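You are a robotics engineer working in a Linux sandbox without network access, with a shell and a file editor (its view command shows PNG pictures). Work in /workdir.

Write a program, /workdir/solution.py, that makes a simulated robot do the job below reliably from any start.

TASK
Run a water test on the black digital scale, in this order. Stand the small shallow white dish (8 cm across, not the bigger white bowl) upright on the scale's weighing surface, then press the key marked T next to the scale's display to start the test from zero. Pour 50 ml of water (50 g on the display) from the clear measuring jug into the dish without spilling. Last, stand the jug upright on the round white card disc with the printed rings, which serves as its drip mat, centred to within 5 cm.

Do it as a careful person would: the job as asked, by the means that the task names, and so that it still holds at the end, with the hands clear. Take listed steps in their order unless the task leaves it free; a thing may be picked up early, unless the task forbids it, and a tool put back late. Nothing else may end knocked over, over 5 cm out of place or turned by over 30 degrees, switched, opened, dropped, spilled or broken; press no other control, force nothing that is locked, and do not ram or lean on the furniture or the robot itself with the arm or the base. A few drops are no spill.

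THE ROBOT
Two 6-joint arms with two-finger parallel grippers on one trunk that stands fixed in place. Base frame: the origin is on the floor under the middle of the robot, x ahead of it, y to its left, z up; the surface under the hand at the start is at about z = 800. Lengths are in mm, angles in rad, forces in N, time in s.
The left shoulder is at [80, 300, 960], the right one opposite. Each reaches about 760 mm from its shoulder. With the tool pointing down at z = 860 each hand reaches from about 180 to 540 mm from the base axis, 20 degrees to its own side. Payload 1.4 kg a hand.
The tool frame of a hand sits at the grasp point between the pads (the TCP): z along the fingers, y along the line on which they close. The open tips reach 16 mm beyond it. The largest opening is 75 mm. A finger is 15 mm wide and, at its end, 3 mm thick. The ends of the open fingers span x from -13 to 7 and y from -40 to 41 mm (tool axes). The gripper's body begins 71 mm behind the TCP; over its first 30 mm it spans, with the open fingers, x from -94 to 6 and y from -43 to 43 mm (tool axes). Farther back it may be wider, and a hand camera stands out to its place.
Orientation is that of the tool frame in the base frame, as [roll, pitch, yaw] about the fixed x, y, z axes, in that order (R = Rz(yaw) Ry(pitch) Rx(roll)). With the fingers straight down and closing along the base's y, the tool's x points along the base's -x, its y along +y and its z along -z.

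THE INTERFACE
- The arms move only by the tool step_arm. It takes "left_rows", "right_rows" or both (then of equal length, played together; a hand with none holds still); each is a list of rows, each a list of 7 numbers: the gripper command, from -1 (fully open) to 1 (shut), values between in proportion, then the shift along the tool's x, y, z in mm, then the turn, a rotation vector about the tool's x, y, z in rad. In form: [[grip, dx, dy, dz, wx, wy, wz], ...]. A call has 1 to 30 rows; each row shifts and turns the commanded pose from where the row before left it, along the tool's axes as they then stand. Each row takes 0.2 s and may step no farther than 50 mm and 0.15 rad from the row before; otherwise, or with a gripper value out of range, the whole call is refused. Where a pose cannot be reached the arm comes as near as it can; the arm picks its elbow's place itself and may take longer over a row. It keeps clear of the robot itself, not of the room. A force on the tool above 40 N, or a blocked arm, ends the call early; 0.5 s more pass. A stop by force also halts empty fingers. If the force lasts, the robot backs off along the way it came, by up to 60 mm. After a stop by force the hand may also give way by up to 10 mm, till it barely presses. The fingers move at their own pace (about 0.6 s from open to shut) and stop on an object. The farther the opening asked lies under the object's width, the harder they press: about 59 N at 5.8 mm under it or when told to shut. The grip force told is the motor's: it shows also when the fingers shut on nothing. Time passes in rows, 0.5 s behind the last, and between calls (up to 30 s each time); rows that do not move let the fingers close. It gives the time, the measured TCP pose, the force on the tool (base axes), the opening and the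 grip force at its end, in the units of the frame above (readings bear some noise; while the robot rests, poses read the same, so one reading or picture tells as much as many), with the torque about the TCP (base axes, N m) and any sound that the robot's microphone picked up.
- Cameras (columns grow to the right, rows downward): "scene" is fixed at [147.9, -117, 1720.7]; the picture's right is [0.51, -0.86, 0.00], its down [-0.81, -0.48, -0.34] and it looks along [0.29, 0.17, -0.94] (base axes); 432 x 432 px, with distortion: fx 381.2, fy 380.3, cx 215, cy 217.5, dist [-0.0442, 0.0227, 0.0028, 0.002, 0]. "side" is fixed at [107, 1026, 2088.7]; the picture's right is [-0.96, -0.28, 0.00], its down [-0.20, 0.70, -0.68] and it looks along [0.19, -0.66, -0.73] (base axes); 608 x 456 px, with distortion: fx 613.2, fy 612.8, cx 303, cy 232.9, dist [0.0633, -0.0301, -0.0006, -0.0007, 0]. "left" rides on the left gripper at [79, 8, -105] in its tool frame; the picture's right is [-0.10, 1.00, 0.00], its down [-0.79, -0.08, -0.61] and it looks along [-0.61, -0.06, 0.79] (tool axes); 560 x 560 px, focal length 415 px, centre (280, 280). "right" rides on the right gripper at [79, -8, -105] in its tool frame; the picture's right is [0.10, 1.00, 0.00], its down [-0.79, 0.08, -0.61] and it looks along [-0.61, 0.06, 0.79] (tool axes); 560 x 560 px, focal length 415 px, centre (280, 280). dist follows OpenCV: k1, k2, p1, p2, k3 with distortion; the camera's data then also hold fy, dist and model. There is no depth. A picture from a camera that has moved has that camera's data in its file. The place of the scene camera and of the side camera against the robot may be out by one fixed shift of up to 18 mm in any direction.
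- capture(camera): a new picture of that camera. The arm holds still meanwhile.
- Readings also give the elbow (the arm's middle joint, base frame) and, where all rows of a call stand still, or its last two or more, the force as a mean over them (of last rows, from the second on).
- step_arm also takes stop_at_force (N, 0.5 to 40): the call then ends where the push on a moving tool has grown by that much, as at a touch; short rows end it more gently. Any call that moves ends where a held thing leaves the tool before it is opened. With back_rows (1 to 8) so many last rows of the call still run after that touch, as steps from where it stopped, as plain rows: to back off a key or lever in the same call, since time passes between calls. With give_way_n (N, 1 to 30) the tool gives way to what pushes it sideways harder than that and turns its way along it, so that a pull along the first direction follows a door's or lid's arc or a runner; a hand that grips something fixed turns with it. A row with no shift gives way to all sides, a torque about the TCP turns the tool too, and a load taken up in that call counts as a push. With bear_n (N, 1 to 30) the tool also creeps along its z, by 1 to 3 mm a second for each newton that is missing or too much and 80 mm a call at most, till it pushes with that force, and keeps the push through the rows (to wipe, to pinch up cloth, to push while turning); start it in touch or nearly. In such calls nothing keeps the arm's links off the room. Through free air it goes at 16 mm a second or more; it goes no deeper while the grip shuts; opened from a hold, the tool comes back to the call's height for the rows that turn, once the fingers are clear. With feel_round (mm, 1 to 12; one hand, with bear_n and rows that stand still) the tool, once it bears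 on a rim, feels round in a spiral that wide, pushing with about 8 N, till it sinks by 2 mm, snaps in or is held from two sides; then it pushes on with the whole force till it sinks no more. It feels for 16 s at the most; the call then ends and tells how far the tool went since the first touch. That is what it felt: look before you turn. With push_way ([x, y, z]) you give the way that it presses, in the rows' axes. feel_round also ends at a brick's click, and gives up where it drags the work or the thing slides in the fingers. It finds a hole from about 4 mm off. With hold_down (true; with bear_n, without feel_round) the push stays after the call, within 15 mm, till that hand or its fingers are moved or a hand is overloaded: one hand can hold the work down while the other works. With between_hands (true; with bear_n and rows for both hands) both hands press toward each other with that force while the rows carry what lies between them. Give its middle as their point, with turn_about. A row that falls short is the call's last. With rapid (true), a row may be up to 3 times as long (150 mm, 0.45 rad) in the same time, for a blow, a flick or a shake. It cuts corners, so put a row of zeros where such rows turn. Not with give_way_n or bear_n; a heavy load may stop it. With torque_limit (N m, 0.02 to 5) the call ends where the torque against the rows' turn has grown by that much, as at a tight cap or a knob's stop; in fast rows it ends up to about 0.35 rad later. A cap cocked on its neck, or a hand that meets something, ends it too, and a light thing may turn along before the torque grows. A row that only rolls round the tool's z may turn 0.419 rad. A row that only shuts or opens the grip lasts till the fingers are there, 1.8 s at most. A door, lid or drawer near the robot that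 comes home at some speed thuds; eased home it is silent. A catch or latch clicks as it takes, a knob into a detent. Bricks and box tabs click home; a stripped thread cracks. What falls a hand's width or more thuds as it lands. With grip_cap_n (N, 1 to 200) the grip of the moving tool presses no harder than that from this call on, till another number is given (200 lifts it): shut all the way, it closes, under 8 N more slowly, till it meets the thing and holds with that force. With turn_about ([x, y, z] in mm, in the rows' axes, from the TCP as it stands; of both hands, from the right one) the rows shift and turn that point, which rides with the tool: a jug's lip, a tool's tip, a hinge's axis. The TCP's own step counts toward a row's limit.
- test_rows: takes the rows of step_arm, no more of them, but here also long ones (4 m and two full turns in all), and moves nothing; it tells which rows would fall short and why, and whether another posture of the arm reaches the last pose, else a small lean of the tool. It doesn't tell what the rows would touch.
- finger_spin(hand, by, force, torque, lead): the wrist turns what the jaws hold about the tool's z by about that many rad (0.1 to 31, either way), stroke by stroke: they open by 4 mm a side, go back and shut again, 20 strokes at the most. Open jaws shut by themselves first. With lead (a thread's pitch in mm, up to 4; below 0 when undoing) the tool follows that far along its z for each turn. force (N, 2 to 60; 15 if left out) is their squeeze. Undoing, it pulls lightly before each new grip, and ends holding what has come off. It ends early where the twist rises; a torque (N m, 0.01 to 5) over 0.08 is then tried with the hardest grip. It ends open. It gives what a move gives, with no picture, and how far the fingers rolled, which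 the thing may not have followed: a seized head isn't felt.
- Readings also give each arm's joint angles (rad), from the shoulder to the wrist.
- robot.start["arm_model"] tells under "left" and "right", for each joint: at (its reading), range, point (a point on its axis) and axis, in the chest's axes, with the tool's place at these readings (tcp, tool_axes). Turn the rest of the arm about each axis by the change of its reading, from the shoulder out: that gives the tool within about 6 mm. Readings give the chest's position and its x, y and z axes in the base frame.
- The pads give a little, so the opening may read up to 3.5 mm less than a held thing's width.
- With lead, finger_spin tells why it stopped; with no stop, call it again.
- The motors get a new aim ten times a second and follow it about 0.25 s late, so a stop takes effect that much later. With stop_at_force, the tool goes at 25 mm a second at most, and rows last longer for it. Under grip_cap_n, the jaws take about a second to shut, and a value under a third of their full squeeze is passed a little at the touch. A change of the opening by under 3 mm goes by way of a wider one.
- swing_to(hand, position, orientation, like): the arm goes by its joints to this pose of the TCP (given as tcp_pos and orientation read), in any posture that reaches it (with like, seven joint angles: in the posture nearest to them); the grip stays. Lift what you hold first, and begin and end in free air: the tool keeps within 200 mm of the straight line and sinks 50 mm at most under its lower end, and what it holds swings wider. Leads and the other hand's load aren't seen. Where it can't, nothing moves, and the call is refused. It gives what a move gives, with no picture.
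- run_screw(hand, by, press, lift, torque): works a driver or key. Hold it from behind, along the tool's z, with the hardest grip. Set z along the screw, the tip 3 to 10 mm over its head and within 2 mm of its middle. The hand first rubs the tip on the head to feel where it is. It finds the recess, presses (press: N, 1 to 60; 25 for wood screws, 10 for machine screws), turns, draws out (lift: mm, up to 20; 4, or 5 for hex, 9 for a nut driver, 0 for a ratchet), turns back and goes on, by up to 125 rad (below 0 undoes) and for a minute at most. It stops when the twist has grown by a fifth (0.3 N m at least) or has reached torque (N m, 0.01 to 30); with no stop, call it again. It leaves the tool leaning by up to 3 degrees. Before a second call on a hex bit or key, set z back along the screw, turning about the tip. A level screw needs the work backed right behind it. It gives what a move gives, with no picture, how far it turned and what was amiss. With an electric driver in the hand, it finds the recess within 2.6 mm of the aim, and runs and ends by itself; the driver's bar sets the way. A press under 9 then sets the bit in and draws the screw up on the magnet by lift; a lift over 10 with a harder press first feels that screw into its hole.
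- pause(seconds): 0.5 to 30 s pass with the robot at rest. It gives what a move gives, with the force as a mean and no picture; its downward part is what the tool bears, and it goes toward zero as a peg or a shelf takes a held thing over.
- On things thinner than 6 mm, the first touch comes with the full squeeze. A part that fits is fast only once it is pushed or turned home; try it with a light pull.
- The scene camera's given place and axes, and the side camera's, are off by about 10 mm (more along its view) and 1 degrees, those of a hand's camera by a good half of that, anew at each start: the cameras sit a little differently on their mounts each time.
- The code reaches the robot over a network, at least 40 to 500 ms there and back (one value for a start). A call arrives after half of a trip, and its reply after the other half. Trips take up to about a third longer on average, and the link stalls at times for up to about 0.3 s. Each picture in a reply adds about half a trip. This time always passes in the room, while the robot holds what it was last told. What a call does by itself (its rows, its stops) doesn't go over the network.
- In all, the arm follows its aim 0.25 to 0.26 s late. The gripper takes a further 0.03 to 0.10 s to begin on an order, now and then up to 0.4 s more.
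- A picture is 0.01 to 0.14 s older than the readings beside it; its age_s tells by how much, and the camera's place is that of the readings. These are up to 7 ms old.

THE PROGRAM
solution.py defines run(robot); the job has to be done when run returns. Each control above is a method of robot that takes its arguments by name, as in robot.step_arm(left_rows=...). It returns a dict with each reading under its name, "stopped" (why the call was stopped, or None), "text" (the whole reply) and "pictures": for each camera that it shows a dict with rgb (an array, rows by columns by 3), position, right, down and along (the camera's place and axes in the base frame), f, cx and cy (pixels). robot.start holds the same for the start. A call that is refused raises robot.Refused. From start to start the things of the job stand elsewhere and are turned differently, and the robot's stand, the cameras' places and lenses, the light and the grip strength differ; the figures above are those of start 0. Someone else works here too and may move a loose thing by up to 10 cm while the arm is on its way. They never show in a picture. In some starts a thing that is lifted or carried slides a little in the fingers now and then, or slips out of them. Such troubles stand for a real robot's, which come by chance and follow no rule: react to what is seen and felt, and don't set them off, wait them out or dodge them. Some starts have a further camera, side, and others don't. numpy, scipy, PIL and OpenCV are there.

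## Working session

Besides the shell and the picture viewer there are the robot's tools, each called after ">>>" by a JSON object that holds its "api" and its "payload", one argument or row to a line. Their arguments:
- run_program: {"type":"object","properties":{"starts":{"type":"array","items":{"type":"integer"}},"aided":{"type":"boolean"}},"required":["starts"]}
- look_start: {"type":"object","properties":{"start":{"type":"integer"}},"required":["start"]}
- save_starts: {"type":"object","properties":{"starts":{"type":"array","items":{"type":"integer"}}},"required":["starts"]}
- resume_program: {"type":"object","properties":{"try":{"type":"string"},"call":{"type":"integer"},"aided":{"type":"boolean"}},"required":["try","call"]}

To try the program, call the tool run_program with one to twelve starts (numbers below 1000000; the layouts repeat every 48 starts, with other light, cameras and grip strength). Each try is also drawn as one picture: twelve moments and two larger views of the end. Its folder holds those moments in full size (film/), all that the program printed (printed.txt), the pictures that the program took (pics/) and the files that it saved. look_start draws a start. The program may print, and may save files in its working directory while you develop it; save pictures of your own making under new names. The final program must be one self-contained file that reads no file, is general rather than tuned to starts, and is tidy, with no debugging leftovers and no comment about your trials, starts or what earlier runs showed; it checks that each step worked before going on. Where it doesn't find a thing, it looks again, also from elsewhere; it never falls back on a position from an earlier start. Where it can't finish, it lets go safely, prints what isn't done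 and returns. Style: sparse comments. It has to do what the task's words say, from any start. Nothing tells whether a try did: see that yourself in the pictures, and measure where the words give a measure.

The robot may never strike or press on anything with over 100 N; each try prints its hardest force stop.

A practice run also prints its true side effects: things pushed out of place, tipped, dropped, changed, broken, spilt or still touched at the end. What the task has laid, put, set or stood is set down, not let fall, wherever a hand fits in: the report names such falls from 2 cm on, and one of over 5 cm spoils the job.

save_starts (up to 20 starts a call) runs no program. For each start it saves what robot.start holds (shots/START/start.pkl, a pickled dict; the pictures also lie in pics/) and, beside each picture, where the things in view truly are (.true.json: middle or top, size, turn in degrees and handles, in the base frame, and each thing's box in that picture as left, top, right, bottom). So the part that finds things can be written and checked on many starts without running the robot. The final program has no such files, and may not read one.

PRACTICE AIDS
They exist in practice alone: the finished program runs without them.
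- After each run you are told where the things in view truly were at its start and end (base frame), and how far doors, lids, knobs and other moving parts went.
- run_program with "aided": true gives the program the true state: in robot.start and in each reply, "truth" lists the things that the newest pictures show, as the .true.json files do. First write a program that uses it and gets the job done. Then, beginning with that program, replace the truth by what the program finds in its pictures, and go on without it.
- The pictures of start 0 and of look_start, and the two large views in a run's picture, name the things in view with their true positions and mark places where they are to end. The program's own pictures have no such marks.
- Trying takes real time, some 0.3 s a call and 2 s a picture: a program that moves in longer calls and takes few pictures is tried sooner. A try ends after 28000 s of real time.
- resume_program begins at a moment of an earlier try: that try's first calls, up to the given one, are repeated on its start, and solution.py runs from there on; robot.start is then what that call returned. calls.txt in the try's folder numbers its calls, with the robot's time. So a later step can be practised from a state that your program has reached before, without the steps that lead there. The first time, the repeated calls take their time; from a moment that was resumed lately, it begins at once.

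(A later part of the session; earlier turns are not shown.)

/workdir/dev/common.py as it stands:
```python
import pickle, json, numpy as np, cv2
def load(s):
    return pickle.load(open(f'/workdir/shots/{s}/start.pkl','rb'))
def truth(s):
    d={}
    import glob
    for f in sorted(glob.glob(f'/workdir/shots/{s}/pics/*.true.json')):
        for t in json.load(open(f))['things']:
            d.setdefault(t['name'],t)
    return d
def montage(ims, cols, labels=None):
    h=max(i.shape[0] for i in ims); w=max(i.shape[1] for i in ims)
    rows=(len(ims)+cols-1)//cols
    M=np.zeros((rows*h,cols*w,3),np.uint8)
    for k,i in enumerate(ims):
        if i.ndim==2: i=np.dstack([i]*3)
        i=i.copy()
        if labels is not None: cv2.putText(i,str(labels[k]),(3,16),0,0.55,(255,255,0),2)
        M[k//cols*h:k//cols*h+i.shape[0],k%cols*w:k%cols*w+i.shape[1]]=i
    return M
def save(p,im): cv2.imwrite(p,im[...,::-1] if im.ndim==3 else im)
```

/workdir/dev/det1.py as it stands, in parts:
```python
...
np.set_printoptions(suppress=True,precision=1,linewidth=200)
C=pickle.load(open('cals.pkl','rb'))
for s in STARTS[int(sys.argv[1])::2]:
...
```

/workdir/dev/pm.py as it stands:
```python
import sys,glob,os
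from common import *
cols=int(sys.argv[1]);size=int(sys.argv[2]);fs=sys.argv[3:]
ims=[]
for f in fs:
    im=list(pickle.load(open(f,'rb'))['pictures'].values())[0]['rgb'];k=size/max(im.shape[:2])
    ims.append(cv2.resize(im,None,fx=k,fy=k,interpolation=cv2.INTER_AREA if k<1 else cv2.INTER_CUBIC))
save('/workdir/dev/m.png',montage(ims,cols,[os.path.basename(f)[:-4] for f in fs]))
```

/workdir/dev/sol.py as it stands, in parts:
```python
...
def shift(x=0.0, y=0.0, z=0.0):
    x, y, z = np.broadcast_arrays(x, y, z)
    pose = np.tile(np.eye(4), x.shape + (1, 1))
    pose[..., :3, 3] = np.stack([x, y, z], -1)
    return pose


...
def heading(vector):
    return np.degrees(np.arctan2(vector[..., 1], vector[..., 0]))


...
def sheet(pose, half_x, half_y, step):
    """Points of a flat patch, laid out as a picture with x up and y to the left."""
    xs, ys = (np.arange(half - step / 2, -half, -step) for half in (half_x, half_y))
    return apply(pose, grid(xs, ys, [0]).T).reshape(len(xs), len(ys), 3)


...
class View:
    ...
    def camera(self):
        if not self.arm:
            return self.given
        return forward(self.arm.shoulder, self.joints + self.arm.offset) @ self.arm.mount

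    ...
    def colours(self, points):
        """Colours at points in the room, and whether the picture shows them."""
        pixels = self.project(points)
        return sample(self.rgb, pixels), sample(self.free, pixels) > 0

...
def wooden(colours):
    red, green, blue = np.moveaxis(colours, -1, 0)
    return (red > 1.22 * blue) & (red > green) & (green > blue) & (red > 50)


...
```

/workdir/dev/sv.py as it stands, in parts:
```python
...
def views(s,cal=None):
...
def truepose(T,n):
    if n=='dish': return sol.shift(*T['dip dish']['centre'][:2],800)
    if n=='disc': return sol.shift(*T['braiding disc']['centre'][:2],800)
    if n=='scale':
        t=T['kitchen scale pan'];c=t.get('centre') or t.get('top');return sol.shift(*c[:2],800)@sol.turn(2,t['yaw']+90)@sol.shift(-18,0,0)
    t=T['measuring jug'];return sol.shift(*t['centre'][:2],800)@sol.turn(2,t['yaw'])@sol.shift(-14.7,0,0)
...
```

View /workdir/start0/pics/000_scene.png

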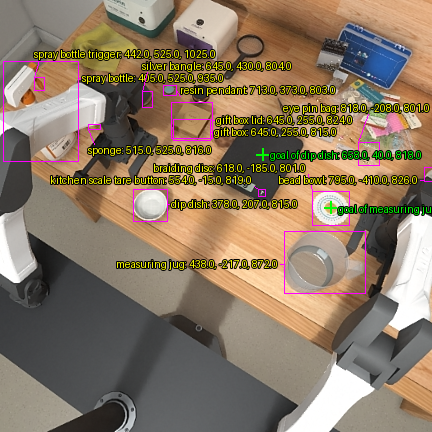

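```bash
cd /workdir; ls runs; ls shots | tr '\n' ' '; cat dev/reach2.py; cat dev/lib.py | head -150; ls runs/012_start0
```

```text
004_start0
005_start0
005_start3
006_start0
007_start0
008_start0
009_start0
010_start0
011_start0
012_start0
013_start0
014_start0
015_start50
015_start53
015_start55
015_start57
015_start60
015_start61
015_start67
015_start71
015_start75
015_start87
015_start92
015_start94
0 1 10 11 12 13 14 15 16 17 18 19 2 20 21 22 23 24 25 26 27 28 29 3 30 31 32 33 34 35 36 37 38 39 4 40 41 42 43 44 45 46 47 5 6 7 8 9 from lib import *
def upper(z): return -9-(17-z)*0.92
for p in(5,10,15,20,25):
  for dep in (0,6):
    # highest TCP height that keeps the finger's slanted edge 4 mm under the top bar (z=127) at the bar's near face
    pts=np.array([[upper(z),0,z,1] for z in np.arange(-40,17,.5)])
    P=pts@tool((93,-dep,0),90,p,0).T;k=P[:,1]>-10;h=127-4-P[k,2].max()
    g=tool((93,-dep,h),90,p,0)
    cam=min((g@[x,0,z,1])[2] for x,z in((95,-113),(82,-100),(80,-128)))
    out=[]
    for tilts in((58,50,44),):
        best=(0,0)
        for az in range(20,110,5):
            for d in range(850,500,-5):
                if d<=best[0]: break
                if all(margin('right',jugpose((60+d,-300,897),az,t)@g)>0.05 for t in tilts): best=(d,az);break
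        out.append(best)
    b2=(0,0)
    for az in range(20,110,5):
        for d in range(900,500,-5):
            if d<=b2[0]: break
            if all(margin('right',T(Rz(D(az+180)),(60+d,-300,z))@g)>0.05 for z in(800,840)): b2=(d,az);break
    print(p,dep,'h',round(h),'cam clear',round(cam),out,'stand',b2,np.degrees(ik('right',jugpose((60+best[0],-300,897),best[1],54)@g)[0]).round())
import numpy as np, cv2, pickle, time
from scipy.spatial.transform import Rotation as Rot
np.set_printoptions(suppress=True,precision=3,linewidth=170)
D=np.radians
def Rx(a): c,s=np.cos(a),np.sin(a); return np.array([[1,0,0],[0,c,-s],[0,s,c]])
def Ry(a): c,s=np.cos(a),np.sin(a); return np.array([[c,0,s],[0,1,0],[-s,0,c]])
def Rz(a): c,s=np.cos(a),np.sin(a); return np.array([[c,-s,0],[s,c,0],[0,0,1]])
def T(R=None,p=(0,0,0)):
    M=np.eye(4)
    if R is not None: M[:3,:3]=R
    M[:3,3]=p; return M
inv=np.linalg.inv
def rv(R): return Rot.from_matrix(R[:3,:3]).as_rotvec()
def expm(w): return Rot.from_rotvec(w).as_matrix()
SIDE={'left':1,'right':-1}
L1=264.;L2=np.hypot(60,245);B2=np.arctan2(-60,245)
LO=np.array([-2.58,-1.535,0.035,-1.535,-1.535,-2.059]);HI=np.array([2.58,2.059,3.054,1.535,1.535,2.059])
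def fk(hand,q,all=False):
    F=[T(Rz(q[0]),(60,300*SIDE[hand],960))]
    F.append(F[-1]@T(Ry(q[1]),(20,0,0)))
    F.append(F[-1]@T(Ry(q[2]),(0,0,264)))
    F.append(F[-1]@T(Ry(q[3]),(-60,0,245)))
    F.append(F[-1]@T(Rx(q[4]),(0,0,74)))
    F.append(F[-1]@T(Rz(q[5])))
    F.append(F[-1]@T(None,(44,0,166.3)))
    return F if all else F[-1]
def ik(hand,M):
    R=M[:3,:3];W=M[:3,3]-R@[44,0,166.3]-[60,300*SIDE[hand],960]
    q1=np.arctan2(W[1],W[0]);A=Rz(-q1)@R
    a=np.arcsin(np.clip(-A[1,2],-1,1));pit=np.arctan2(A[0,2],A[2,2]);b=np.arctan2(A[1,0],A[1,1])
    if pit<-0.6: pit+=2*np.pi
    x=np.hypot(W[0],W[1])-20-74*np.sin(pit);z=W[2]-74*np.cos(pit)
    d=np.hypot(x,z);c=(d*d-L1*L1-L2*L2)/(2*L1*L2)
    e=np.arccos(np.clip(c,-1,1))
    q2=np.arctan2(x,z)-np.arctan2(L2*np.sin(e),L1+L2*np.cos(e));q3=e-B2
    return np.array([q1,q2,q3,pit-q2-q3,a,b]),L1+L2-d
def margin(hand,M):
    q,s=ik(hand,M)
    return min(np.min(q-LO),np.min(HI-q),s/100)
def joints(r,hand):
    j=np.array(r[hand+'_joint angles']);s=-SIDE[hand]
    return np.array([s*j[0],j[1],j[3],j[4],s*(j[5]-np.pi/2),s*j[6]])
def pose(r,hand): return T(Rot.from_euler('xyz',r[hand+'_orientation']).as_matrix(),r[hand+'_tcp_pos'])
def campose(p): return T(np.column_stack([p['right'],p['down'],p['along']]),p['position'])
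def tool(p,az,down,roll=0):
    "fingers pointing along azimuth az, `down` below the horizon (degrees)"
    return T(Rz(D(az))@Ry(D(90+down))@Rz(D(roll)),p)
def interp(A,B,t):
    return T(A[:3,:3]@expm(rv(A[:3,:3].T@B[:3,:3])*t),A[:3,3]*(1-t)+B[:3,3]*t)
def diff(A,B):
    return np.r_[B[:3,3]-A[:3,3],np.degrees(rv(B[:3,:3]@A[:3,:3].T))]
class Arm:
    def __init__(s,robot,hand,grip=-1):
        s.robot,s.hand,s.grip=robot,hand,grip;s.r=robot.start;s.cmd=pose(s.r,hand)
    @property
    def at(s): return pose(s.r,s.hand)
    def play(s,path,**kw):
        for i in range(0,len(path),30):
            rows=[]
            for M in path[i:i+30]:
                d=inv(s.cmd)@M;rows.append([s.grip,*map(float,d[:3,3]),*map(float,rv(d))]);s.cmd=M
            s.r=s.robot.step_arm(**{s.hand+'_rows':rows},**kw)
            if s.r['stopped']:
                print('STOP',s.r['stopped']);s.cmd=s.at;break
        return s.r
    def linepath(s,A,B,mm=30,rad=0.12):
        n=max(1,int(np.ceil(max(np.linalg.norm(B[:3,3]-A[:3,3])/mm,np.linalg.norm(rv(inv(A)@B))/rad))))
        return [interp(A,B,(k+1)/n) for k in range(n)]
    def line(s,*Bs,mm=30,rad=0.12,hold=0,**kw):
        path=[];A=s.cmd
        for B in Bs: path+=s.linepath(A,B,mm,rad);A=B
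        return s.play(path+[A]*hold,**kw)
    def jpath(s,A,B,mm=35,rad=0.12):
        qa,qb=ik(s.hand,A)[0],ik(s.hand,B)[0];n=1
        while True:
            P=[fk(s.hand,qa+(qb-qa)*k/n) for k in range(n+1)]
            if all(np.linalg.norm(a[:3,3]-b[:3,3])<mm and np.linalg.norm(rv(inv(a)@b))<rad for a,b in zip(P,P[1:])): return P[1:]
            n+=1
    def go(s,*Bs,mm=35,rad=0.12,hold=0,**kw):
        path=[];A=s.cmd
        for B in Bs:
            if margin(s.hand,B)<0: print('UNREACH',ik(s.hand,B))
            path+=s.jpath(A,B,mm,rad);A=B
        return s.play(path+[A]*hold,**kw)
    def hold(s,n=3,grip=None,**kw):
        if grip is not None: s.grip=grip
        return s.play([s.cmd]*n,**kw)
    def report(s,tag=''):
        print(tag,'t',s.r['clock'],'at-cmd',diff(s.cmd,s.at),'dq',np.degrees(joints(s.r,s.hand)-ik(s.hand,s.cmd)[0]),'F',s.r[s.hand+'_force'],'gap',s.r[s.hand+'_finger_gap'])
def thing(r,name):
    for t in r.get('truth') or []:
        if t['name']==name: return t
def snap(robot,cam,name):
    r=robot.capture(camera=cam);pickle.dump(r,open(f'{name}.pkl','wb'));return r
def mount(hand):
    s=SIDE[hand]
    R=np.column_stack([[-0.0985*s,0.9951,0],[-0.7875,-0.078*s,-0.6115],[-0.6085,-0.0602*s,0.7913]])
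    return T(Rot.from_matrix(R).as_matrix(),(79,7.8*s,-105.2))
def lookpose(hand,target,dist,az,down,roll=0,pix=(280,200)):
    "tool pose with given orientation that puts target at pixel pix at distance dist"
    M=tool((0,0,0),az,down,roll);C=M@mount(hand)
    v=np.array([(pix[0]-280)/415.2,(pix[1]-280)/415.2,1]);v/=np.linalg.norm(v)
    M[:3,3]=np.array(target)-C[:3,:3]@v*dist-C[:3,3]
    return M
CAL0={'left':[-0.14,0.01,-0.02,-0.39,-1.67,-3.78,-4.39,-2.54,-0.81,0.01,0.03,-0.14],'right':[-0.37,0.44,-0.1,-0.89,-1.52,-2.1,-6.27,1.97,4.47,0.08,-0.13,0.03]}
class CArm(Arm):
    "all poses are true poses"
    def __init__(s,robot,hand,cal,grip=-1):
        s.off=D(np.array(cal[:6]));s.mnt=mount(hand)@T(expm(D(cal[9:12])),cal[6:9])
        Arm.__init__(s,robot,hand,grip);s.cmd=s.at
    @property
    def at(s): return fk(s.hand,ik(s.hand,pose(s.r,s.hand))[0]+s.off)
    def raw(s,M): return fk(s.hand,ik(s.hand,M)[0]-s.off)
    def cam(s,p): return fk(s.hand,ik(s.hand,campose(p)@inv(mount(s.hand)))[0]+s.off)@s.mnt
    def play(s,path,**kw):
        for i in range(0,len(path),30):
            rows=[]
            for M in path[i:i+30]:
                if margin(s.hand,s.raw(M))<0.002: print('UNREACH',ik(s.hand,M))
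                d=inv(s.raw(s.cmd))@s.raw(M);rows.append([s.grip,*map(float,d[:3,3]),*map(float,rv(d))]);s.cmd=M
            s.r=s.robot.step_arm(**{s.hand+'_rows':rows},**kw)
            if 'out of reach' in s.r['text']: print([l for l in s.r['text'].split('\n') if 'reach' in l])
            if s.r['stopped']:
                print('STOP',s.r['stopped']);s.cmd=s.at;break
        return s.r
    def report(s,tag=''):
        print(tag,'t',s.r['clock'],'at',s.at[:3,3].round(1),'err',diff(s.cmd,s.at).round(1),'F',s.r[s.hand+'_force'],'gap',s.r[s.hand+'_finger_gap'],s.r[s.hand+'_grasp_force'])
    def snap(s,name):
        r=s.robot.capture(camera=s.hand);p=r['pictures'][s.hand];p['C']=s.cam(p);pickle.dump(r,open(f'{name}.pkl','wb'));return r
def tolog():
    import sys;sys.stdout=open('log.txt','w',buffering=1)
def tr(r,name):
    t=thing(r,name)
    return None if t is None else (t.get('centre'),t.get('yaw'),t.get('tilt'),t.get('foot_top_z'),{k:v for k,v in t.items() if k not in('name','centre','yaw','tilt','foot_top_z','box','size','handles','moves','axis','shut_open')})
def up(dz,dx=0,dy=0): return T(None,(dx,dy,dz))
def back(d): return T(None,(0,0,-d))
def settle(A,M,n=2,**kw):
    for k in range(n):
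        E=M@inv(A.at);C=T(E[:3,:3]@A.cmd[:3,:3],A.cmd[:3,3]+M[:3,3]-A.at[:3,3]);A.line(C,**kw)
KP=np.array([80,80,80,10,10,10.])
AX=[2,1,1,1,0,2]
def torque(hand,q,w,c):
    F=fk(hand,q,True);P=(F[-1]@np.r_[c,1])[:3]
    return np.array([np.cross((P-F[j][:3,3])/1000,[0,0,-w])@F[j][:3,AX[j]] for j in range(6)])
class JArm(CArm):
    def __init__(s,robot,hand,cal,grip=-1):
        CArm.__init__(s,robot,hand,cal,grip);s.w=0;s.com=np.zeros(3);s.trim=np.zeros(6);s.sent=pose(s.r,hand);s.wnow=0
    def raw(s,M,w):
        q=ik(s.hand,M)[0]
        return fk(s.hand,q-s.off-torque(s.hand,q,w,s.com)/KP+s.trim)
c0.pkl
c1.pkl
calls.txt
d1.pkl
e01.pkl
e02.pkl
e03.pkl
e04.pkl
e05.pkl
e06.pkl
e07.pkl
e08.pkl
e09.pkl
e10.pkl
e11.pkl
e12.pkl
e13.pkl
e14.pkl
e15.pkl
e16.pkl
e17.pkl
e18.pkl
e19.pkl
e20.pkl
e21.pkl
e22.pkl
e23.pkl
e24.pkl
f.pkl
film
film.png
log.txt
pics
printed.txt
solution.py
```

```bash
cd /workdir; cat runs/012_start0/solution.py; echo ------; cat runs/012_start0/log.txt | cut -c1-260 | head -60; echo -----; cat runs/007_start0/solution.py
```

```text
import sys,os; sys.path.insert(0,'/workdir/dev')
from lib import *
def run(robot):
    tolog()
    L,R=JArm(robot,'left',CAL0['left']),JArm(robot,'right',CAL0['right'],0)
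    robot.capture(camera='scene')
    J=T(Rz(D(-84)),(488.6,-254.1,800))
    g=tool((93,-3,80),90,14,0)
    G=J@g
    R.line(up(30)@R.cmd)
    R.go(up(130)@J@tool((93,0,80),90,30,0)@back(50),up(-15)@J@tool((93,0,80),90,30,0)@back(70));print(handle_in_tool(R))
    R.line(J@up(0,0,-45)@g);R.settle();print(handle_in_tool(R))
    L.go(lookpose('left',(615,25,830),330,-15,45,70,(280,130)))
    for d in(20,0):
        R.line(J@up(0,0,-d)@g,mm=10);R.report(d);print(handle_in_tool(R))
    R.settle();R.snap('c0');print(handle_in_tool(R))
    for gr in(.65,1):
        R.hold(4,gr);R.report(gr);print(handle_in_tool(R))
    R.snap('c1')
    R.w=6;R.com=(inv(g)@[0,0,40,1])[:3];R.hold(8);R.report('ff');jugrep(R,g)
    R.line(up(40)@G,mm=6);R.report('lift');jugrep(R,g);print(handle_in_tool(R))
    lip=np.array([648,22,900.]);az=90
    R.line(jugpose(lip+[0,-30,90],az,0)@g,mm=12,rad=.04);R.report('near');jugrep(R,g)
    R.line(jugpose(lip+[0,0,40],az,30)@g,mm=12,rad=.04);R.report('30');jugrep(R,g)
    R.line(jugpose(lip,az,44)@g,mm=8,rad=.03);R.settle(2);R.report('44');jugrep(R,g);print(handle_in_tool(R));L.snap('d1')
    k=0
    for t in list(np.arange(45,56.1,1)):
        R.line(jugpose(lip,az,t)@g,rad=.01);R.report(t);jugrep(R,g)
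        k+=1;L.snap(f'e{k:02d}');r=robot.pause(seconds=2);k+=1;L.snap(f'e{k:02d}')
    R.line(jugpose(lip,az,44)@g,rad=.03);L.snap('f');print(handle_in_tool(R))
------
(array([-0.2, -0.1, 66.3]), [490.0, -267.0, 872.0], -84.0, 0)
(array([-10. ,  -0.4,  46.9]), [490.0, -267.0, 872.0], -84.0, 0)
20 t 74.0 err [-1.4 -2.1  1.8 -0.  -0.5  0.1] dq [-0.6 -0.2  0.4 -0.6 -0.7 -0.1] q [-14.  17. 152. -65. -19.  -5.] gap 37.4 0.0
(array([-4.2,  1.4, 24.9]), [490.0, -267.0, 872.0], -84.0, 0)
0 t 75.3 err [-1.7 -1.3  2.2 -0.1 -0.6  0.1] dq [-0.4 -0.3  0.5 -0.8 -0.5 -0.1] q [-12.  20. 148. -63. -18.  -5.] gap 37.4 0.1
(array([0.9, 0.7, 5.8]), [490.0, -267.0, 872.0], -84.0, 0)
(array([-3.2,  0.1,  4.4]), [490.0, -267.0, 872.0], -84.0, 0)
0.65 t 78.5 err [-1.2 -0.4 -2.1  0.1  0.2  0.2] dq [-0.2  0.3  0.2 -0.1 -0.4 -0.1] q [-12.  20. 148. -63. -18.  -5.] gap 13.4 0.1
(array([-3.2, -0.2,  4.3]), [490.0, -267.0, 872.0], -84.0, 0)
1 t 80.0 err [-1.   0.7 -1.7  1.2  0.4 -0.3] dq [-0.1  0.1  0.1  0.1 -0.1  1.1] q [-12.  20. 148. -63. -18.  -5.] gap 9.6 59.0
(array([-2.8, -1.2,  3.9]), [490.0, -267.0, 873.0], -84.0, 0)
ff t 82.6 err [ 0.8  1.4  1.1  1.6 -0.1 -0.1] dq [-0.1  0.  -0.2 -0.1 -0.4  1.6] q [-12.  20. 148. -63. -18.  -5.] gap 9.6 58.9
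   pred [ 491. -265.  876.] -84 1.6 true ([491.0, -267.0, 873.0], -83.0, 0, [800.0, 946.0], {})
lift t 84.7 err [-2.5  0.7 -7.9  0.9  1.  -0.3] dq [-0.   0.9  0.5 -0.4  0.1  0.7] q [-12.  10. 146. -51. -18.  -5.] gap 9.6 58.7
   pred [ 488. -266.  906.] -84 1.3 true ([487.0, -268.0, 902.0], -83.0, 2, [827.0, 978.0], {})
(array([-0. , -1.2,  4.2]), [487.0, -268.0, 902.0], -83.0, 2)
near t 89.4 err [-1.1 -1.   3.5 -0.5 -0.4  0.1] dq [-0.  -0.6  0.5 -0.3  0.  -0.6] q [ 16.  36. 103. -35.  16.   4.] gap 9.6 59.2
   pred [647. -94. 920.] -90 0.6 true ([646.0, -97.0, 914.0], -88.0, 4, [837.0, 992.0], {})
30 t 92.9 err [-2.1 -1.7  0.5 -0.5  0.   0.2] dq [-0.1 -0.5  0.9 -0.4 -0.1 -0.6] q [ 23.  37.  95. -27.  30. -24.] gap 9.6 59.3
   pred [646. -90. 920.] -90 30.5 true ([646.0, -95.0, 914.0], -88.0, 34, [805.0, 1024.0], {})
44 t 97.6 err [ 0.2  0.  -1.1 -0.4 -0.  -0. ] dq [ 0.   0.2 -0.  -0.3  0.1 -0.4] q [ 26.  40.  92. -29.  36. -38.] gap 9.6 58.8
   pred [648. -90. 905.] -90 44.4 true ([649.0, -96.0, 901.0], -87.0, 48, [787.0, 1015.0], {})
(array([ 1.9, -1.1,  6.5]), [649.0, -96.0, 901.0], -87.0, 48)
45.0 t 98.9 err [ 0.   0.2 -3.   0.1  0.1  0.2] dq [-0.   0.2  0.3 -0.5 -0.3  0.1] q [ 27.  40.  91. -29.  36. -39.] gap 9.6 59.0
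   pred [648. -89. 906.] -90 44.9 true ([649.0, -95.0, 901.0], -87.0, 48, [787.0, 1015.0], {})
46.0 t 103.2 err [ 0.7  0.8 -1.6  0.1 -0.3 -0. ] dq [ 0.1  0.4 -0.  -0.8  0.1 -0.1] q [ 27.  40.  91. -29.  36. -40.] gap 9.6 59.0
   pred [649. -88. 909.] -90 45.9 true ([650.0, -95.0, 905.0], -88.0, 49, [791.0, 1019.0], {})
47.0 t 107.5 err [ 1.1 -0.  -2.   0.  -0.3 -0.1] dq [-0.   0.5 -0.1 -0.7  0.1 -0.1] q [ 27.  40.  90. -29.  37. -41.] gap 9.6 59.4
   pred [649. -89. 911.] -90 47.0 true ([650.0, -96.0, 906.0], -88.0, 50, [792.0, 1020.0], {})
48.0 t 111.8 err [ 1.1 -1.  -3.5  0.3 -0.1  0.1] dq [-0.2  0.4  0.3 -0.7 -0.4  0.2] q [ 27.  40.  90. -28.  37. -42.] gap 9.6 59.3
   pred [649. -89. 911.] -90 47.7 true ([650.0, -96.0, 907.0], -87.0, 51, [793.0, 1021.0], {})
49.0 t 116.2 err [ 0.7  0.  -1.8 -0.  -0.3  0.2] dq [-0.1  0.3  0.2 -0.9 -0.2 -0.3] q [ 28.  40.  89. -28.  38. -43.] gap 9.6 58.4
   pred [649. -88. 915.] -90 49.0 true ([650.0, -95.0, 910.0], -88.0, 52, [796.0, 1024.0], {})
50.0 t 120.6 err [ 0.4  0.  -2.1  0.2 -0.4 -0.1] dq [-0.   0.3  0.3 -1.1  0.1 -0. ] q [ 28.  40.  89. -28.  38. -44.] gap 9.6 58.8
   pred [649. -88. 917.] -91 49.8 true ([650.0, -94.0, 913.0], -88.0, 53, [799.0, 1026.0], {})
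51.0 t 124.9 err [ 1.1 -0.4 -1.9  0.1 -0.3  0.3] dq [-0.2  0.3  0.3 -1.  -0.4 -0.1] q [ 28.  40.  88. -28.  39. -45.] gap 9.6 59.0
   pred [649. -88. 919.] -90 50.9 true ([650.0, -94.0, 915.0], -87.0, 54, [801.0, 1028.0], {})
52.0 t 129.2 err [ 1.3 -0.5  0.2  0.3 -0.6  0. ] dq [-0.1  0.2  0.1 -1.  -0.2 -0. ] q [ 28.  41.  88. -27.  39. -46.] gap 9.6 59.1
   pred [650. -88. 923.] -91 51.7 true ([651.0, -94.0, 919.0], -88.0, 55, [806.0, 1032.0], {})
53.0 t 133.6 err [ 2.2  0.3  3.9  0.3 -0.9 -0. ] dq [-0.1  0.2 -0.4 -0.8 -0.  -0.2] q [ 29.  41.  87. -27.  39. -47.] gap 9.6 58.8
   pred [651. -86. 928.] -91 52.7 true ([652.0, -93.0, 925.0], -88.0, 56, [812.0, 1038.0], {})
54.0 t 137.8 err [ 1.7  0.3  2.6  0.3 -0.7  0.2] dq [-0.1  0.1 -0.1 -0.9 -0.3 -0.2] q [ 29.  41.  87. -27.  40. -48.] gap 9.6 58.6
   pred [650. -86. 929.] -91 53.7 true ([652.0, -93.0, 925.0], -88.0, 57, [812.0, 1038.0], {})
55.0 t 142.3 err [ 1.5  0.4  4.5  0.5 -1.1 -0. ] dq [-0.   0.  -0.2 -1.1  0.  -0.1] q [ 29.  41.  86. -27.  40. -49.] gap 9.6 59.5
   pred [651. -85. 933.] -92 54.5 true ([652.0, -92.0, 929.0], -89.0, 57, [817.0, 1042.0], {})
56.0 t 146.6 err [ 0.7  1.2  7.4  0.4 -1.5 -0.2] dq [ 0.2 -0.1 -0.2 -1.5  0.5 -0.5] q [ 29.  41.  86. -27.  41. -50.] gap 9.6 59.1
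   pred [651. -84. 938.] -92 55.6 true ([652.0, -91.0, 935.0], -90.0, 58, [823.0, 1047.0], {})
(array([-0.2,  1.2,  5.8]), [654.0, -86.0, 910.0], -89.0, 46)
-----
import sys,os; sys.path.insert(0,'/workdir/dev')
from lib import *
def run(robot):
    tolog()
    L,R=CArm(robot,'left',CAL0['left']),CArm(robot,'right',CAL0['right'])
    R.line(T(None,(0,-40,35))@R.cmd);R.report()
    R.go(tool((480,-380,1050),-10,55,0));R.report()
    L.line(T(None,(0,0,60))@L.cmd);L.report()
    robot.capture(camera='scene')
    az=-20;dish=np.array([378,207,800.])
    G=T(Rz(D(az)),dish)@tool((-37,0,24),0,60,90)
    L.grip=0.1
    L.go(G@back(60));L.snap('a0');L.line(G,mm=15);settle(L,G,1);L.report('at dish');L.snap('a1')
    L.hold(5,1,grip_cap_n=20);L.report('gripped');print(tr(L.r,'dip dish'));L.snap('a2')
    L.line(up(50)@L.cmd);L.report('lifted');r=L.snap('a3');print(tr(r,'dip dish'))
    G=T(Rz(D(-35)),(658,40,818))@tool((-37,0,24),0,60,90)
    L.go(up(30)@G);L.report('over');r=L.snap('a4');print(tr(r,'dip dish'))
    L.line(up(8)@G,mm=10);L.report('down');print(tr(L.r,'dip dish'))
    for k in range(5):
        L.line(up(-3)@L.cmd,mm=10);L.report('down');print(tr(L.r,'dip dish'))
    L.snap('a5')
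    L.hold(5,0.2);L.report('released');print(tr(L.r,'dip dish'))
    L.line(L.cmd@back(50));r=L.snap('a6');print(tr(r,'dip dish'))
    # key
    L.grip=1
    K=tool((554,-15,821),-30,60,0)@back(16)
    L.go(up(40)@K);L.line(up(15)@K);settle(L,up(15)@K,2);L.report('over key');r=L.snap('a7')
    for k in range(8):
        L.line(up(-3)@L.cmd,mm=10);L.report('press');print(tr(L.r,'kitchen scale tare button'),[l for l in L.r['text'].split('\n') if 'sound' in l or 'hear' in l])
    L.snap('a8')
    L.line(up(40)@L.cmd);L.grip=-1
    L.go(lookpose('left',(590,40,830),300,-25,70,90,(280,150)));L.snap('a9')
    # rim grasp
    J=T(Rz(D(-68)),(433.1,-205,800))
    g=T(Rz(D(-68+180+0)))
    G=T(Rz(D(22)),(433.1,-205,800))@T(Rz(D(-35)))@tool((0,-57,130),0,65,0)
    R.grip=0
    R.go(up(55)@G);R.line(G,mm=15);settle(R,G,1);R.report('at rim');R.snap('b0')
    R.hold(6,1);R.report('gripped');print(tr(R.r,'measuring jug'))
    R.line(up(25)@R.cmd,mm=6);R.report('lifted');r=R.snap('b1');print(tr(r,'measuring jug'))
    J2=T(Rz(D(-85)),(500,-250,800))
    R.line(up(25)@J2@inv(J)@G,mm=12,rad=.05);R.report('moved');print(tr(R.r,'measuring jug'))
    R.line(up(-2)@J2@inv(J)@G,mm=6);R.report('set');print(tr(R.r,'measuring jug'))
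    R.hold(5,0);R.line(up(50)@R.cmd);r=R.snap('b2');print(tr(r,'measuring jug'))
```

```bash
cd /workdir/dev; cat > lay.py <<'E'
from common import *
import sv,sol
L={}
for s in range(48):
    T=truth(s);L[s]=T
    def c(n):
        t=T.get(n)
        return None if t is None else (t.get('centre') or t.get('top'))
    try:
        j=sv.truepose(T,'jug');sc=sv.truepose(T,'scale')
        print(s,'pan',c('kitchen scale pan')[:2],round(float(sol.heading(sc[:3,0]))),'dish',c('dip dish') and c('dip dish')[:2],'disc',c('braiding disc') and c('braiding disc')[:2],'jug',j[:2,3].round().tolist(),round(float(sol.heading(j[:3,0]))))
    except Exception as e: print(s,'ERR',e,list(T))
print(json.dumps(L[0])[:3000])
E
python3 lay.py
```

```text
0 pan [658.0, 40.0] 0 dish [378.0, 207.0] disc [618.0, -185.0] jug [432.0, -203.0] -68
1 pan [658.0, 90.0] 0 dish [405.0, 281.0] disc [719.0, -103.0] jug [471.0, -234.0] 59
2 pan [608.0, 90.0] 0 dish [471.0, 299.0] disc [582.0, -212.0] jug [372.0, -93.0] 126
3 pan [608.0, 40.0] 0 dish [462.0, 248.0] disc [496.0, -250.0] jug [358.0, -117.0] -98
4 pan [658.0, 40.0] 0 dish [442.0, 139.0] disc [622.0, -121.0] jug [421.0, -127.0] 113
5 pan [608.0, 140.0] 0 dish [414.0, 382.0] disc [543.0, -207.0] jug [372.0, -135.0] -2
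6 pan [658.0, 40.0] 0 dish [427.0, 280.0] disc [721.0, -276.0] jug [545.0, -345.0] -19
7 pan [708.0, -10.0] 0 dish [519.0, 234.0] disc [755.0, -266.0] jug [514.0, -218.0] 159
8 pan [608.0, 90.0] 0 dish [460.0, 309.0] disc [614.0, -281.0] jug [485.0, -159.0] -88
9 pan [608.0, 90.0] 0 dish [396.0, 162.0] disc [563.0, -108.0] jug [423.0, -296.0] -50
10 pan [658.0, 40.0] 0 dish [456.0, 262.0] disc [698.0, -135.0] jug [521.0, -351.0] -118
11 pan [608.0, 90.0] 0 dish [388.0, 248.0] disc [644.0, -118.0] jug [446.0, -152.0] -136
12 pan [658.0, 40.0] 0 dish [459.0, 302.0] disc [713.0, -109.0] jug [469.0, -258.0] -8
13 pan [708.0, 90.0] 0 dish [464.0, 293.0] disc [705.0, -295.0] jug [577.0, -208.0] 82
14 pan [658.0, 40.0] 0 dish [437.0, 245.0] disc [675.0, -121.0] jug [486.0, -201.0] 102
15 pan [658.0, 140.0] 0 dish [445.0, 392.0] disc [649.0, -150.0] jug [412.0, -196.0] 52
16 pan [658.0, 140.0] 0 dish [521.0, 403.0] disc [661.0, -62.0] jug [500.0, -151.0] -89
17 pan [658.0, -60.0] 0 dish [448.0, 141.0] disc [631.0, -233.0] jug [485.0, -260.0] 6
18 pan [708.0, -10.0] 0 dish [448.0, 159.0] disc [617.0, -164.0] jug [447.0, -249.0] 75
19 pan [608.0, 40.0] 0 dish [487.0, 257.0] disc [632.0, -150.0] jug [362.0, -258.0] 168
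20 pan [658.0, 40.0] 0 dish [505.0, 267.0] disc [662.0, -238.0] jug [430.0, -348.0] 80
21 pan [658.0, 40.0] 0 dish [388.0, 196.0] disc [692.0, -218.0] jug [487.0, -293.0] -21
22 pan [708.0, 90.0] 0 dish [518.0, 328.0] disc [715.0, -250.0] jug [447.0, -229.0] 58
23 pan [708.0, 190.0] 0 dish [477.0, 258.0] disc [689.0, -67.0] jug [494.0, -197.0] -90
24 pan [658.0, 40.0] 0 dish [479.0, 224.0] disc [700.0, -144.0] jug [386.0, -173.0] 147
25 pan [658.0, 90.0] 0 dish [477.0, 291.0] disc [644.0, -197.0] jug [427.0, -298.0] -27
26 pan [658.0, 40.0] 0 dish [381.0, 201.0] disc [624.0, -144.0] jug [440.0, -172.0] 46
27 pan [558.0, 90.0] 0 dish [382.0, 256.0] disc [569.0, -202.0] jug [301.0, -148.0] -68
28 pan [658.0, 40.0] 0 dish [392.0, 215.0] disc [688.0, -152.0] jug [410.0, -259.0] 93
29 pan [658.0, 40.0] 0 dish [433.0, 126.0] disc [664.0, -215.0] jug [397.0, -295.0] -112
30 pan [608.0, 90.0] 0 dish [424.0, 242.0] disc [650.0, -165.0] jug [372.0, -117.0] -54
31 pan [658.0, 90.0] 0 dish [504.0, 344.0] disc [691.0, -223.0] jug [491.0, -102.0] -103
32 pan [658.0, 40.0] 0 dish [407.0, 242.0] disc [607.0, -180.0] jug [475.0, -324.0] -156
33 pan [608.0, 140.0] 0 dish [490.0, 344.0] disc [530.0, -214.0] jug [374.0, -79.0] -62
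34 pan [658.0, 40.0] 0 dish [459.0, 309.0] disc [595.0, -328.0] jug [398.0, -169.0] 32
35 pan [658.0, 40.0] 0 dish [438.0, 282.0] disc [588.0, -258.0] jug [484.0, -281.0] 117
36 pan [608.0, 40.0] 0 dish [455.0, 292.0] disc [658.0, -218.0] jug [473.0, -168.0] -93
37 pan [658.0, 90.0] 0 dish [405.0, 198.0] disc [629.0, -62.0] jug [581.0, -279.0] 118
38 pan [658.0, 90.0] 0 dish [527.0, 301.0] disc [723.0, -172.0] jug [513.0, -190.0] 56
39 pan [758.0, 140.0] 0 dish [476.0, 328.0] disc [777.0, -80.0] jug [506.0, -186.0] -167
40 pan [608.0, 40.0] 0 dish [397.0, 88.0] disc [616.0, -232.0] jug [382.0, -187.0] 132
41 pan [608.0, 90.0] 0 dish [385.0, 265.0] disc [640.0, -197.0] jug [499.0, -167.0] 88
42 pan [608.0, 140.0] 0 dish [364.0, 234.0] disc [589.0, -197.0] jug [484.0, -181.0] 78
43 pan [608.0, 90.0] 0 dish [495.0, 268.0] disc [546.0, -165.0] jug [372.0, -173.0] -171
44 pan [658.0, 40.0] 0 dish [471.0, 298.0] disc [664.0, -262.0] jug [534.0, -201.0] -173
45 pan [608.0, 140.0] 0 dish [423.0, 290.0] disc [561.0, -131.0] jug [361.0, -133.0] -157
46 pan [658.0, -60.0] 0 dish [451.0, 176.0] disc [681.0, -254.0] jug [387.0, -228.0] 24
47 pan [708.0, -10.0] 0 dish [539.0, 182.0] disc [725.0, -261.0] jug [439.0, -238.0] -158
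{"dip dish": {"name": "dip dish", "centre": [378.0, 207.0, 815.0], "size": [85.0, 83.0, 30.0], "yaw": 29.0, "tilt": 0, "foot_top_z": [800.0, 830.0], "box": [0, 49, 163, 259]}, "kitchen scale pan": {"name": "kitchen scale pan", "top": [658.0, 40.0, 818.0], "size": [146.0, 140.0], "yaw": -90.0}, "kitchen scale tare button": {"name": "kitchen scale tare button", "centre": [554.0, -15.0, 819.0], "handles": [[554.0, -15.0, 821.0]], "moves": "slides", "axis": [0.0, 0.0, -1.0], "now": -0.0, "shut_open": [0.0, 2.0]}, "measuring jug": {"name": "measuring jug", "centre": [438.0, -217.0, 872.0], "size": [173.0, 120.0, 145.0], "yaw": -68.0, "tilt": 0, "foot_top_z": [800.0, 945.0], "handles": [[468.0, -291.0, 880.0]]}, "braiding disc": {"name": "braiding disc", "centre": [618.0, -185.0, 801.0], "size": [93.0, 93.0, 2.0], "yaw": 141.0, "tilt": 0, "foot_top_z": [800.0, 802.0]}, "spray bottle": {"name": "spray bottle", "centre": [405.0, 525.0, 935.0], "size": [111.0, 58.0, 270.0], "yaw": -180.0, "tilt": 0, "foot_top_z": [800.0, 1070.0]}, "gift box lid": {"name": "gift box lid", "centre": [645.0, 255.0, 824.0], "size": [82.0, 82.0, 15.0], "yaw": -86.0, "tilt": 0, "foot_top_z": [816.0, 831.0], "box": [188, 441, 296, 515]}, "gift box": {"name": "gift box", "centre": [645.0, 255.0, 815.0], "size": [76.0, 76.0, 30.0], "yaw": -86.0, "tilt": 0, "foot_top_z": [800.0, 830.0], "box": [189, 424, 285, 448]}, "sponge": {"name": "sponge", "centre": [515.0, 525.0, 816.0], "corners": [[551.0, 485.0, 803.0], [538.0, 574.0, 803.0], [479.0, 565.0, 817.0], [492.0, 476.0, 829.0]], "top_z": 832.0}, "spray bottle trigger": {"name": "spray bottle trigger", "centre": [442.0, 525.0, 1025.0], "handles": [[449.0, 525.0, 1020.0]], "moves": "turns", "axis": [0.0, 1.0, 0.0], "pivot": [438.0, 525.0, 1048.0], "now": -0.0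, "shut_open": [0.0, 20.0]}, "silver bangle": {"name": "silver bangle", "centre": [645.0, 430.0, 804.0], "size": [66.0, 66.0, 8.0], "yaw": -90.0, "tilt": 0, "foot_top_z": [800.0, 808.0], "box": [410, 431, 433, 469]}, "steel bench block": {"name": "steel bench block", "centre": [645.0, -570.0, 810.0], "size": [64.0, 64.0, 20.0], "yaw": -85.0, "tilt": 0, "foot_top_z": [800.0, 820.0]}, "eye pin": {"name": "eye pin", "centre": [793.0, -204.0, 801.0], "size": [34.0, 8.0, 1.0], "yaw": -87.0, "tilt": 0, "foot_top_z": [800.0, 802.0]}, "bead bowl": {"name": "bead bowl", "centre": [795.0, -410.0, 826.0], "size": [120.0, 117.0, 51.0], "yaw": -90.0, "tilt": 0, "foot_top_z": [800.0, 851.0]}, "resin pendant": {"name": "resin pendant", "centre": [713.0, 373.0, 803.0], "size": [39.0, 32.0, 5.0], "yaw": -30.0, "tilt": 0, "foot_top_z": [800.0, 805.0]}, "eye pin bag": {"name": "eye pin bag", "centre": [818.0, -208.0, 801.0], "size": [58.0, 63.0, 2.0], "yaw": -90.0, "tilt": 0, "foot_top_z": [800.0, 802.0]}}
```

```bash
cd /workdir/dev; python3 pm.py 3 420 ../runs/012_start0/c0.pkl ../runs/012_start0/d1.pkl ../runs/012_start0/e20.pkl ../runs/007_start0/a0.pkl ../runs/007_start0/a3.pkl ../runs/007_start0/b0.pkl
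cat > t.py <<'E'
import sv,sol,numpy as np,pickle,cv2
from common import *
cals=pickle.load(open('cals.pkl','rb'))
ims=[]
for s in sv.STARTS:
    arms,sc,V,T,out=sv.views(s,cals[s])
    A=sol.sheet(sol.shift(550,0,800),400,640,4)
    bare=np.zeros(A.shape[:2],bool);seen=bare.copy()
    for v in V:
        c,sh=v.colours(A);bare|=sh&sol.wooden(c);seen|=sh
    c,sh=sc.colours(A);b2=sh&sol.wooden(c)
    im=np.dstack([bare*255,b2*255,~seen*160]).astype(np.uint8);ims.append(im)
    mv={}
    for r in out:
        for t in r.get('truth') or []:
            if 'centre' in t and np.abs(np.subtract(t['centre'],T[t['name']]['centre'])).max()>3: mv[t['name']]=(T[t['name']]['centre'],t['centre'])
    print(s,mv)
save('m0.png',montage(ims,4,sv.STARTS))
E
python3 t.py
```

```text
50 {}
53 {'head pin': ([763.0, 112.0, 803.0], [765.0, 107.0, 803.0]), 'leather tag': ([712.0, -424.0, 801.0], [750.0, -420.0, 801.0]), 'eye pin': ([743.0, -104.0, 801.0], [744.0, -109.0, 801.0])}
55 {}
57 {}
60 {}
61 {}
67 {'head pin': ([763.0, 12.0, 803.0], [765.0, 7.0, 803.0])}
71 {}
75 {'eye pin': ([693.0, -154.0, 801.0], [695.0, -161.0, 801.0])}
87 {}
92 {}
94 {}
```

View /workdir/dev/m.png

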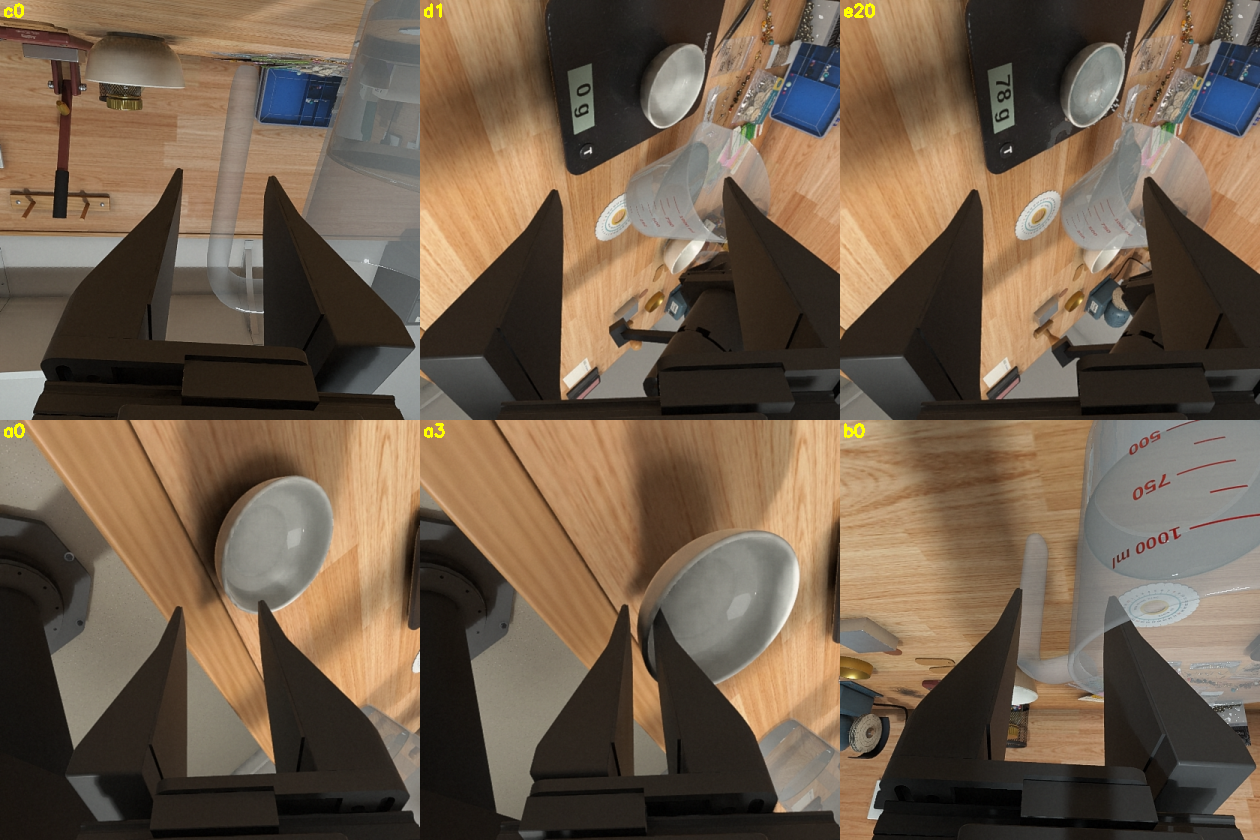

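View /workdir/dev/m0.png

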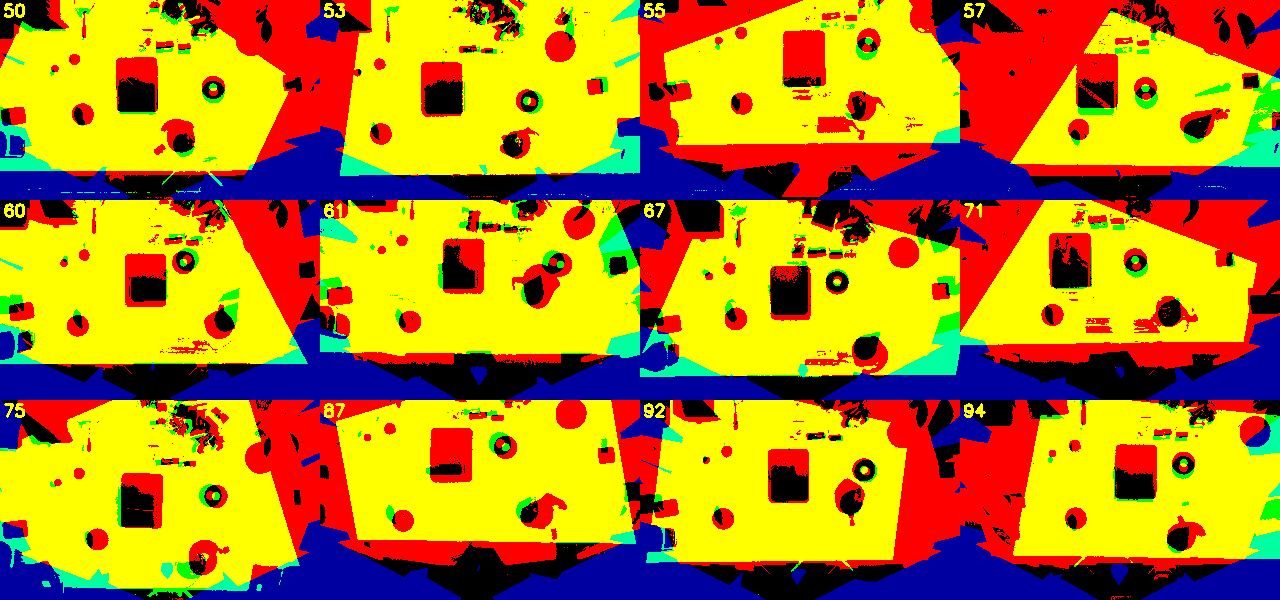

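```bash
cd /workdir/dev; cat > t.py <<'E'
import sv,sol,numpy as np,pickle,cv2
from common import *
from numpy.linalg import norm
cals=pickle.load(open('cals.pkl','rb'))
ims=[]
for s in sv.STARTS:
    arms,sc,V,T,out=sv.views(s,cals[s])
    A=sol.sheet(sol.shift(550,0,800),400,640,2)
    votes=np.zeros(A.shape[:2]);seen=votes.copy()
    for v in V+[sc]:
        c,sh=v.colours(A)
        if v.arm: sh&=norm(A-v.camera[:3,3],axis=-1)<700
        l=np.log(cv2.GaussianBlur(c,(0,0),1)+8);m=np.median(l[sh&sol.wooden(c)],0);d=l-m
        w=sh&(np.abs(d[...,0]-d[...,2]-0.04)<0.22)&(np.abs(d[...,0]+d[...,2]-2*d[...,1])<0.12)&(d[...,0]>-0.8)
        votes+=w;seen+=sh
    im=np.dstack([(votes>0)*255,(votes>=np.maximum(0.4*seen,.5))*255,(seen==0)*160]).astype(np.uint8);ims.append(im[::2,::2])
save('m0.png',montage(ims,4,sv.STARTS))
E
python3 t.py
```

```text
(no output)
```

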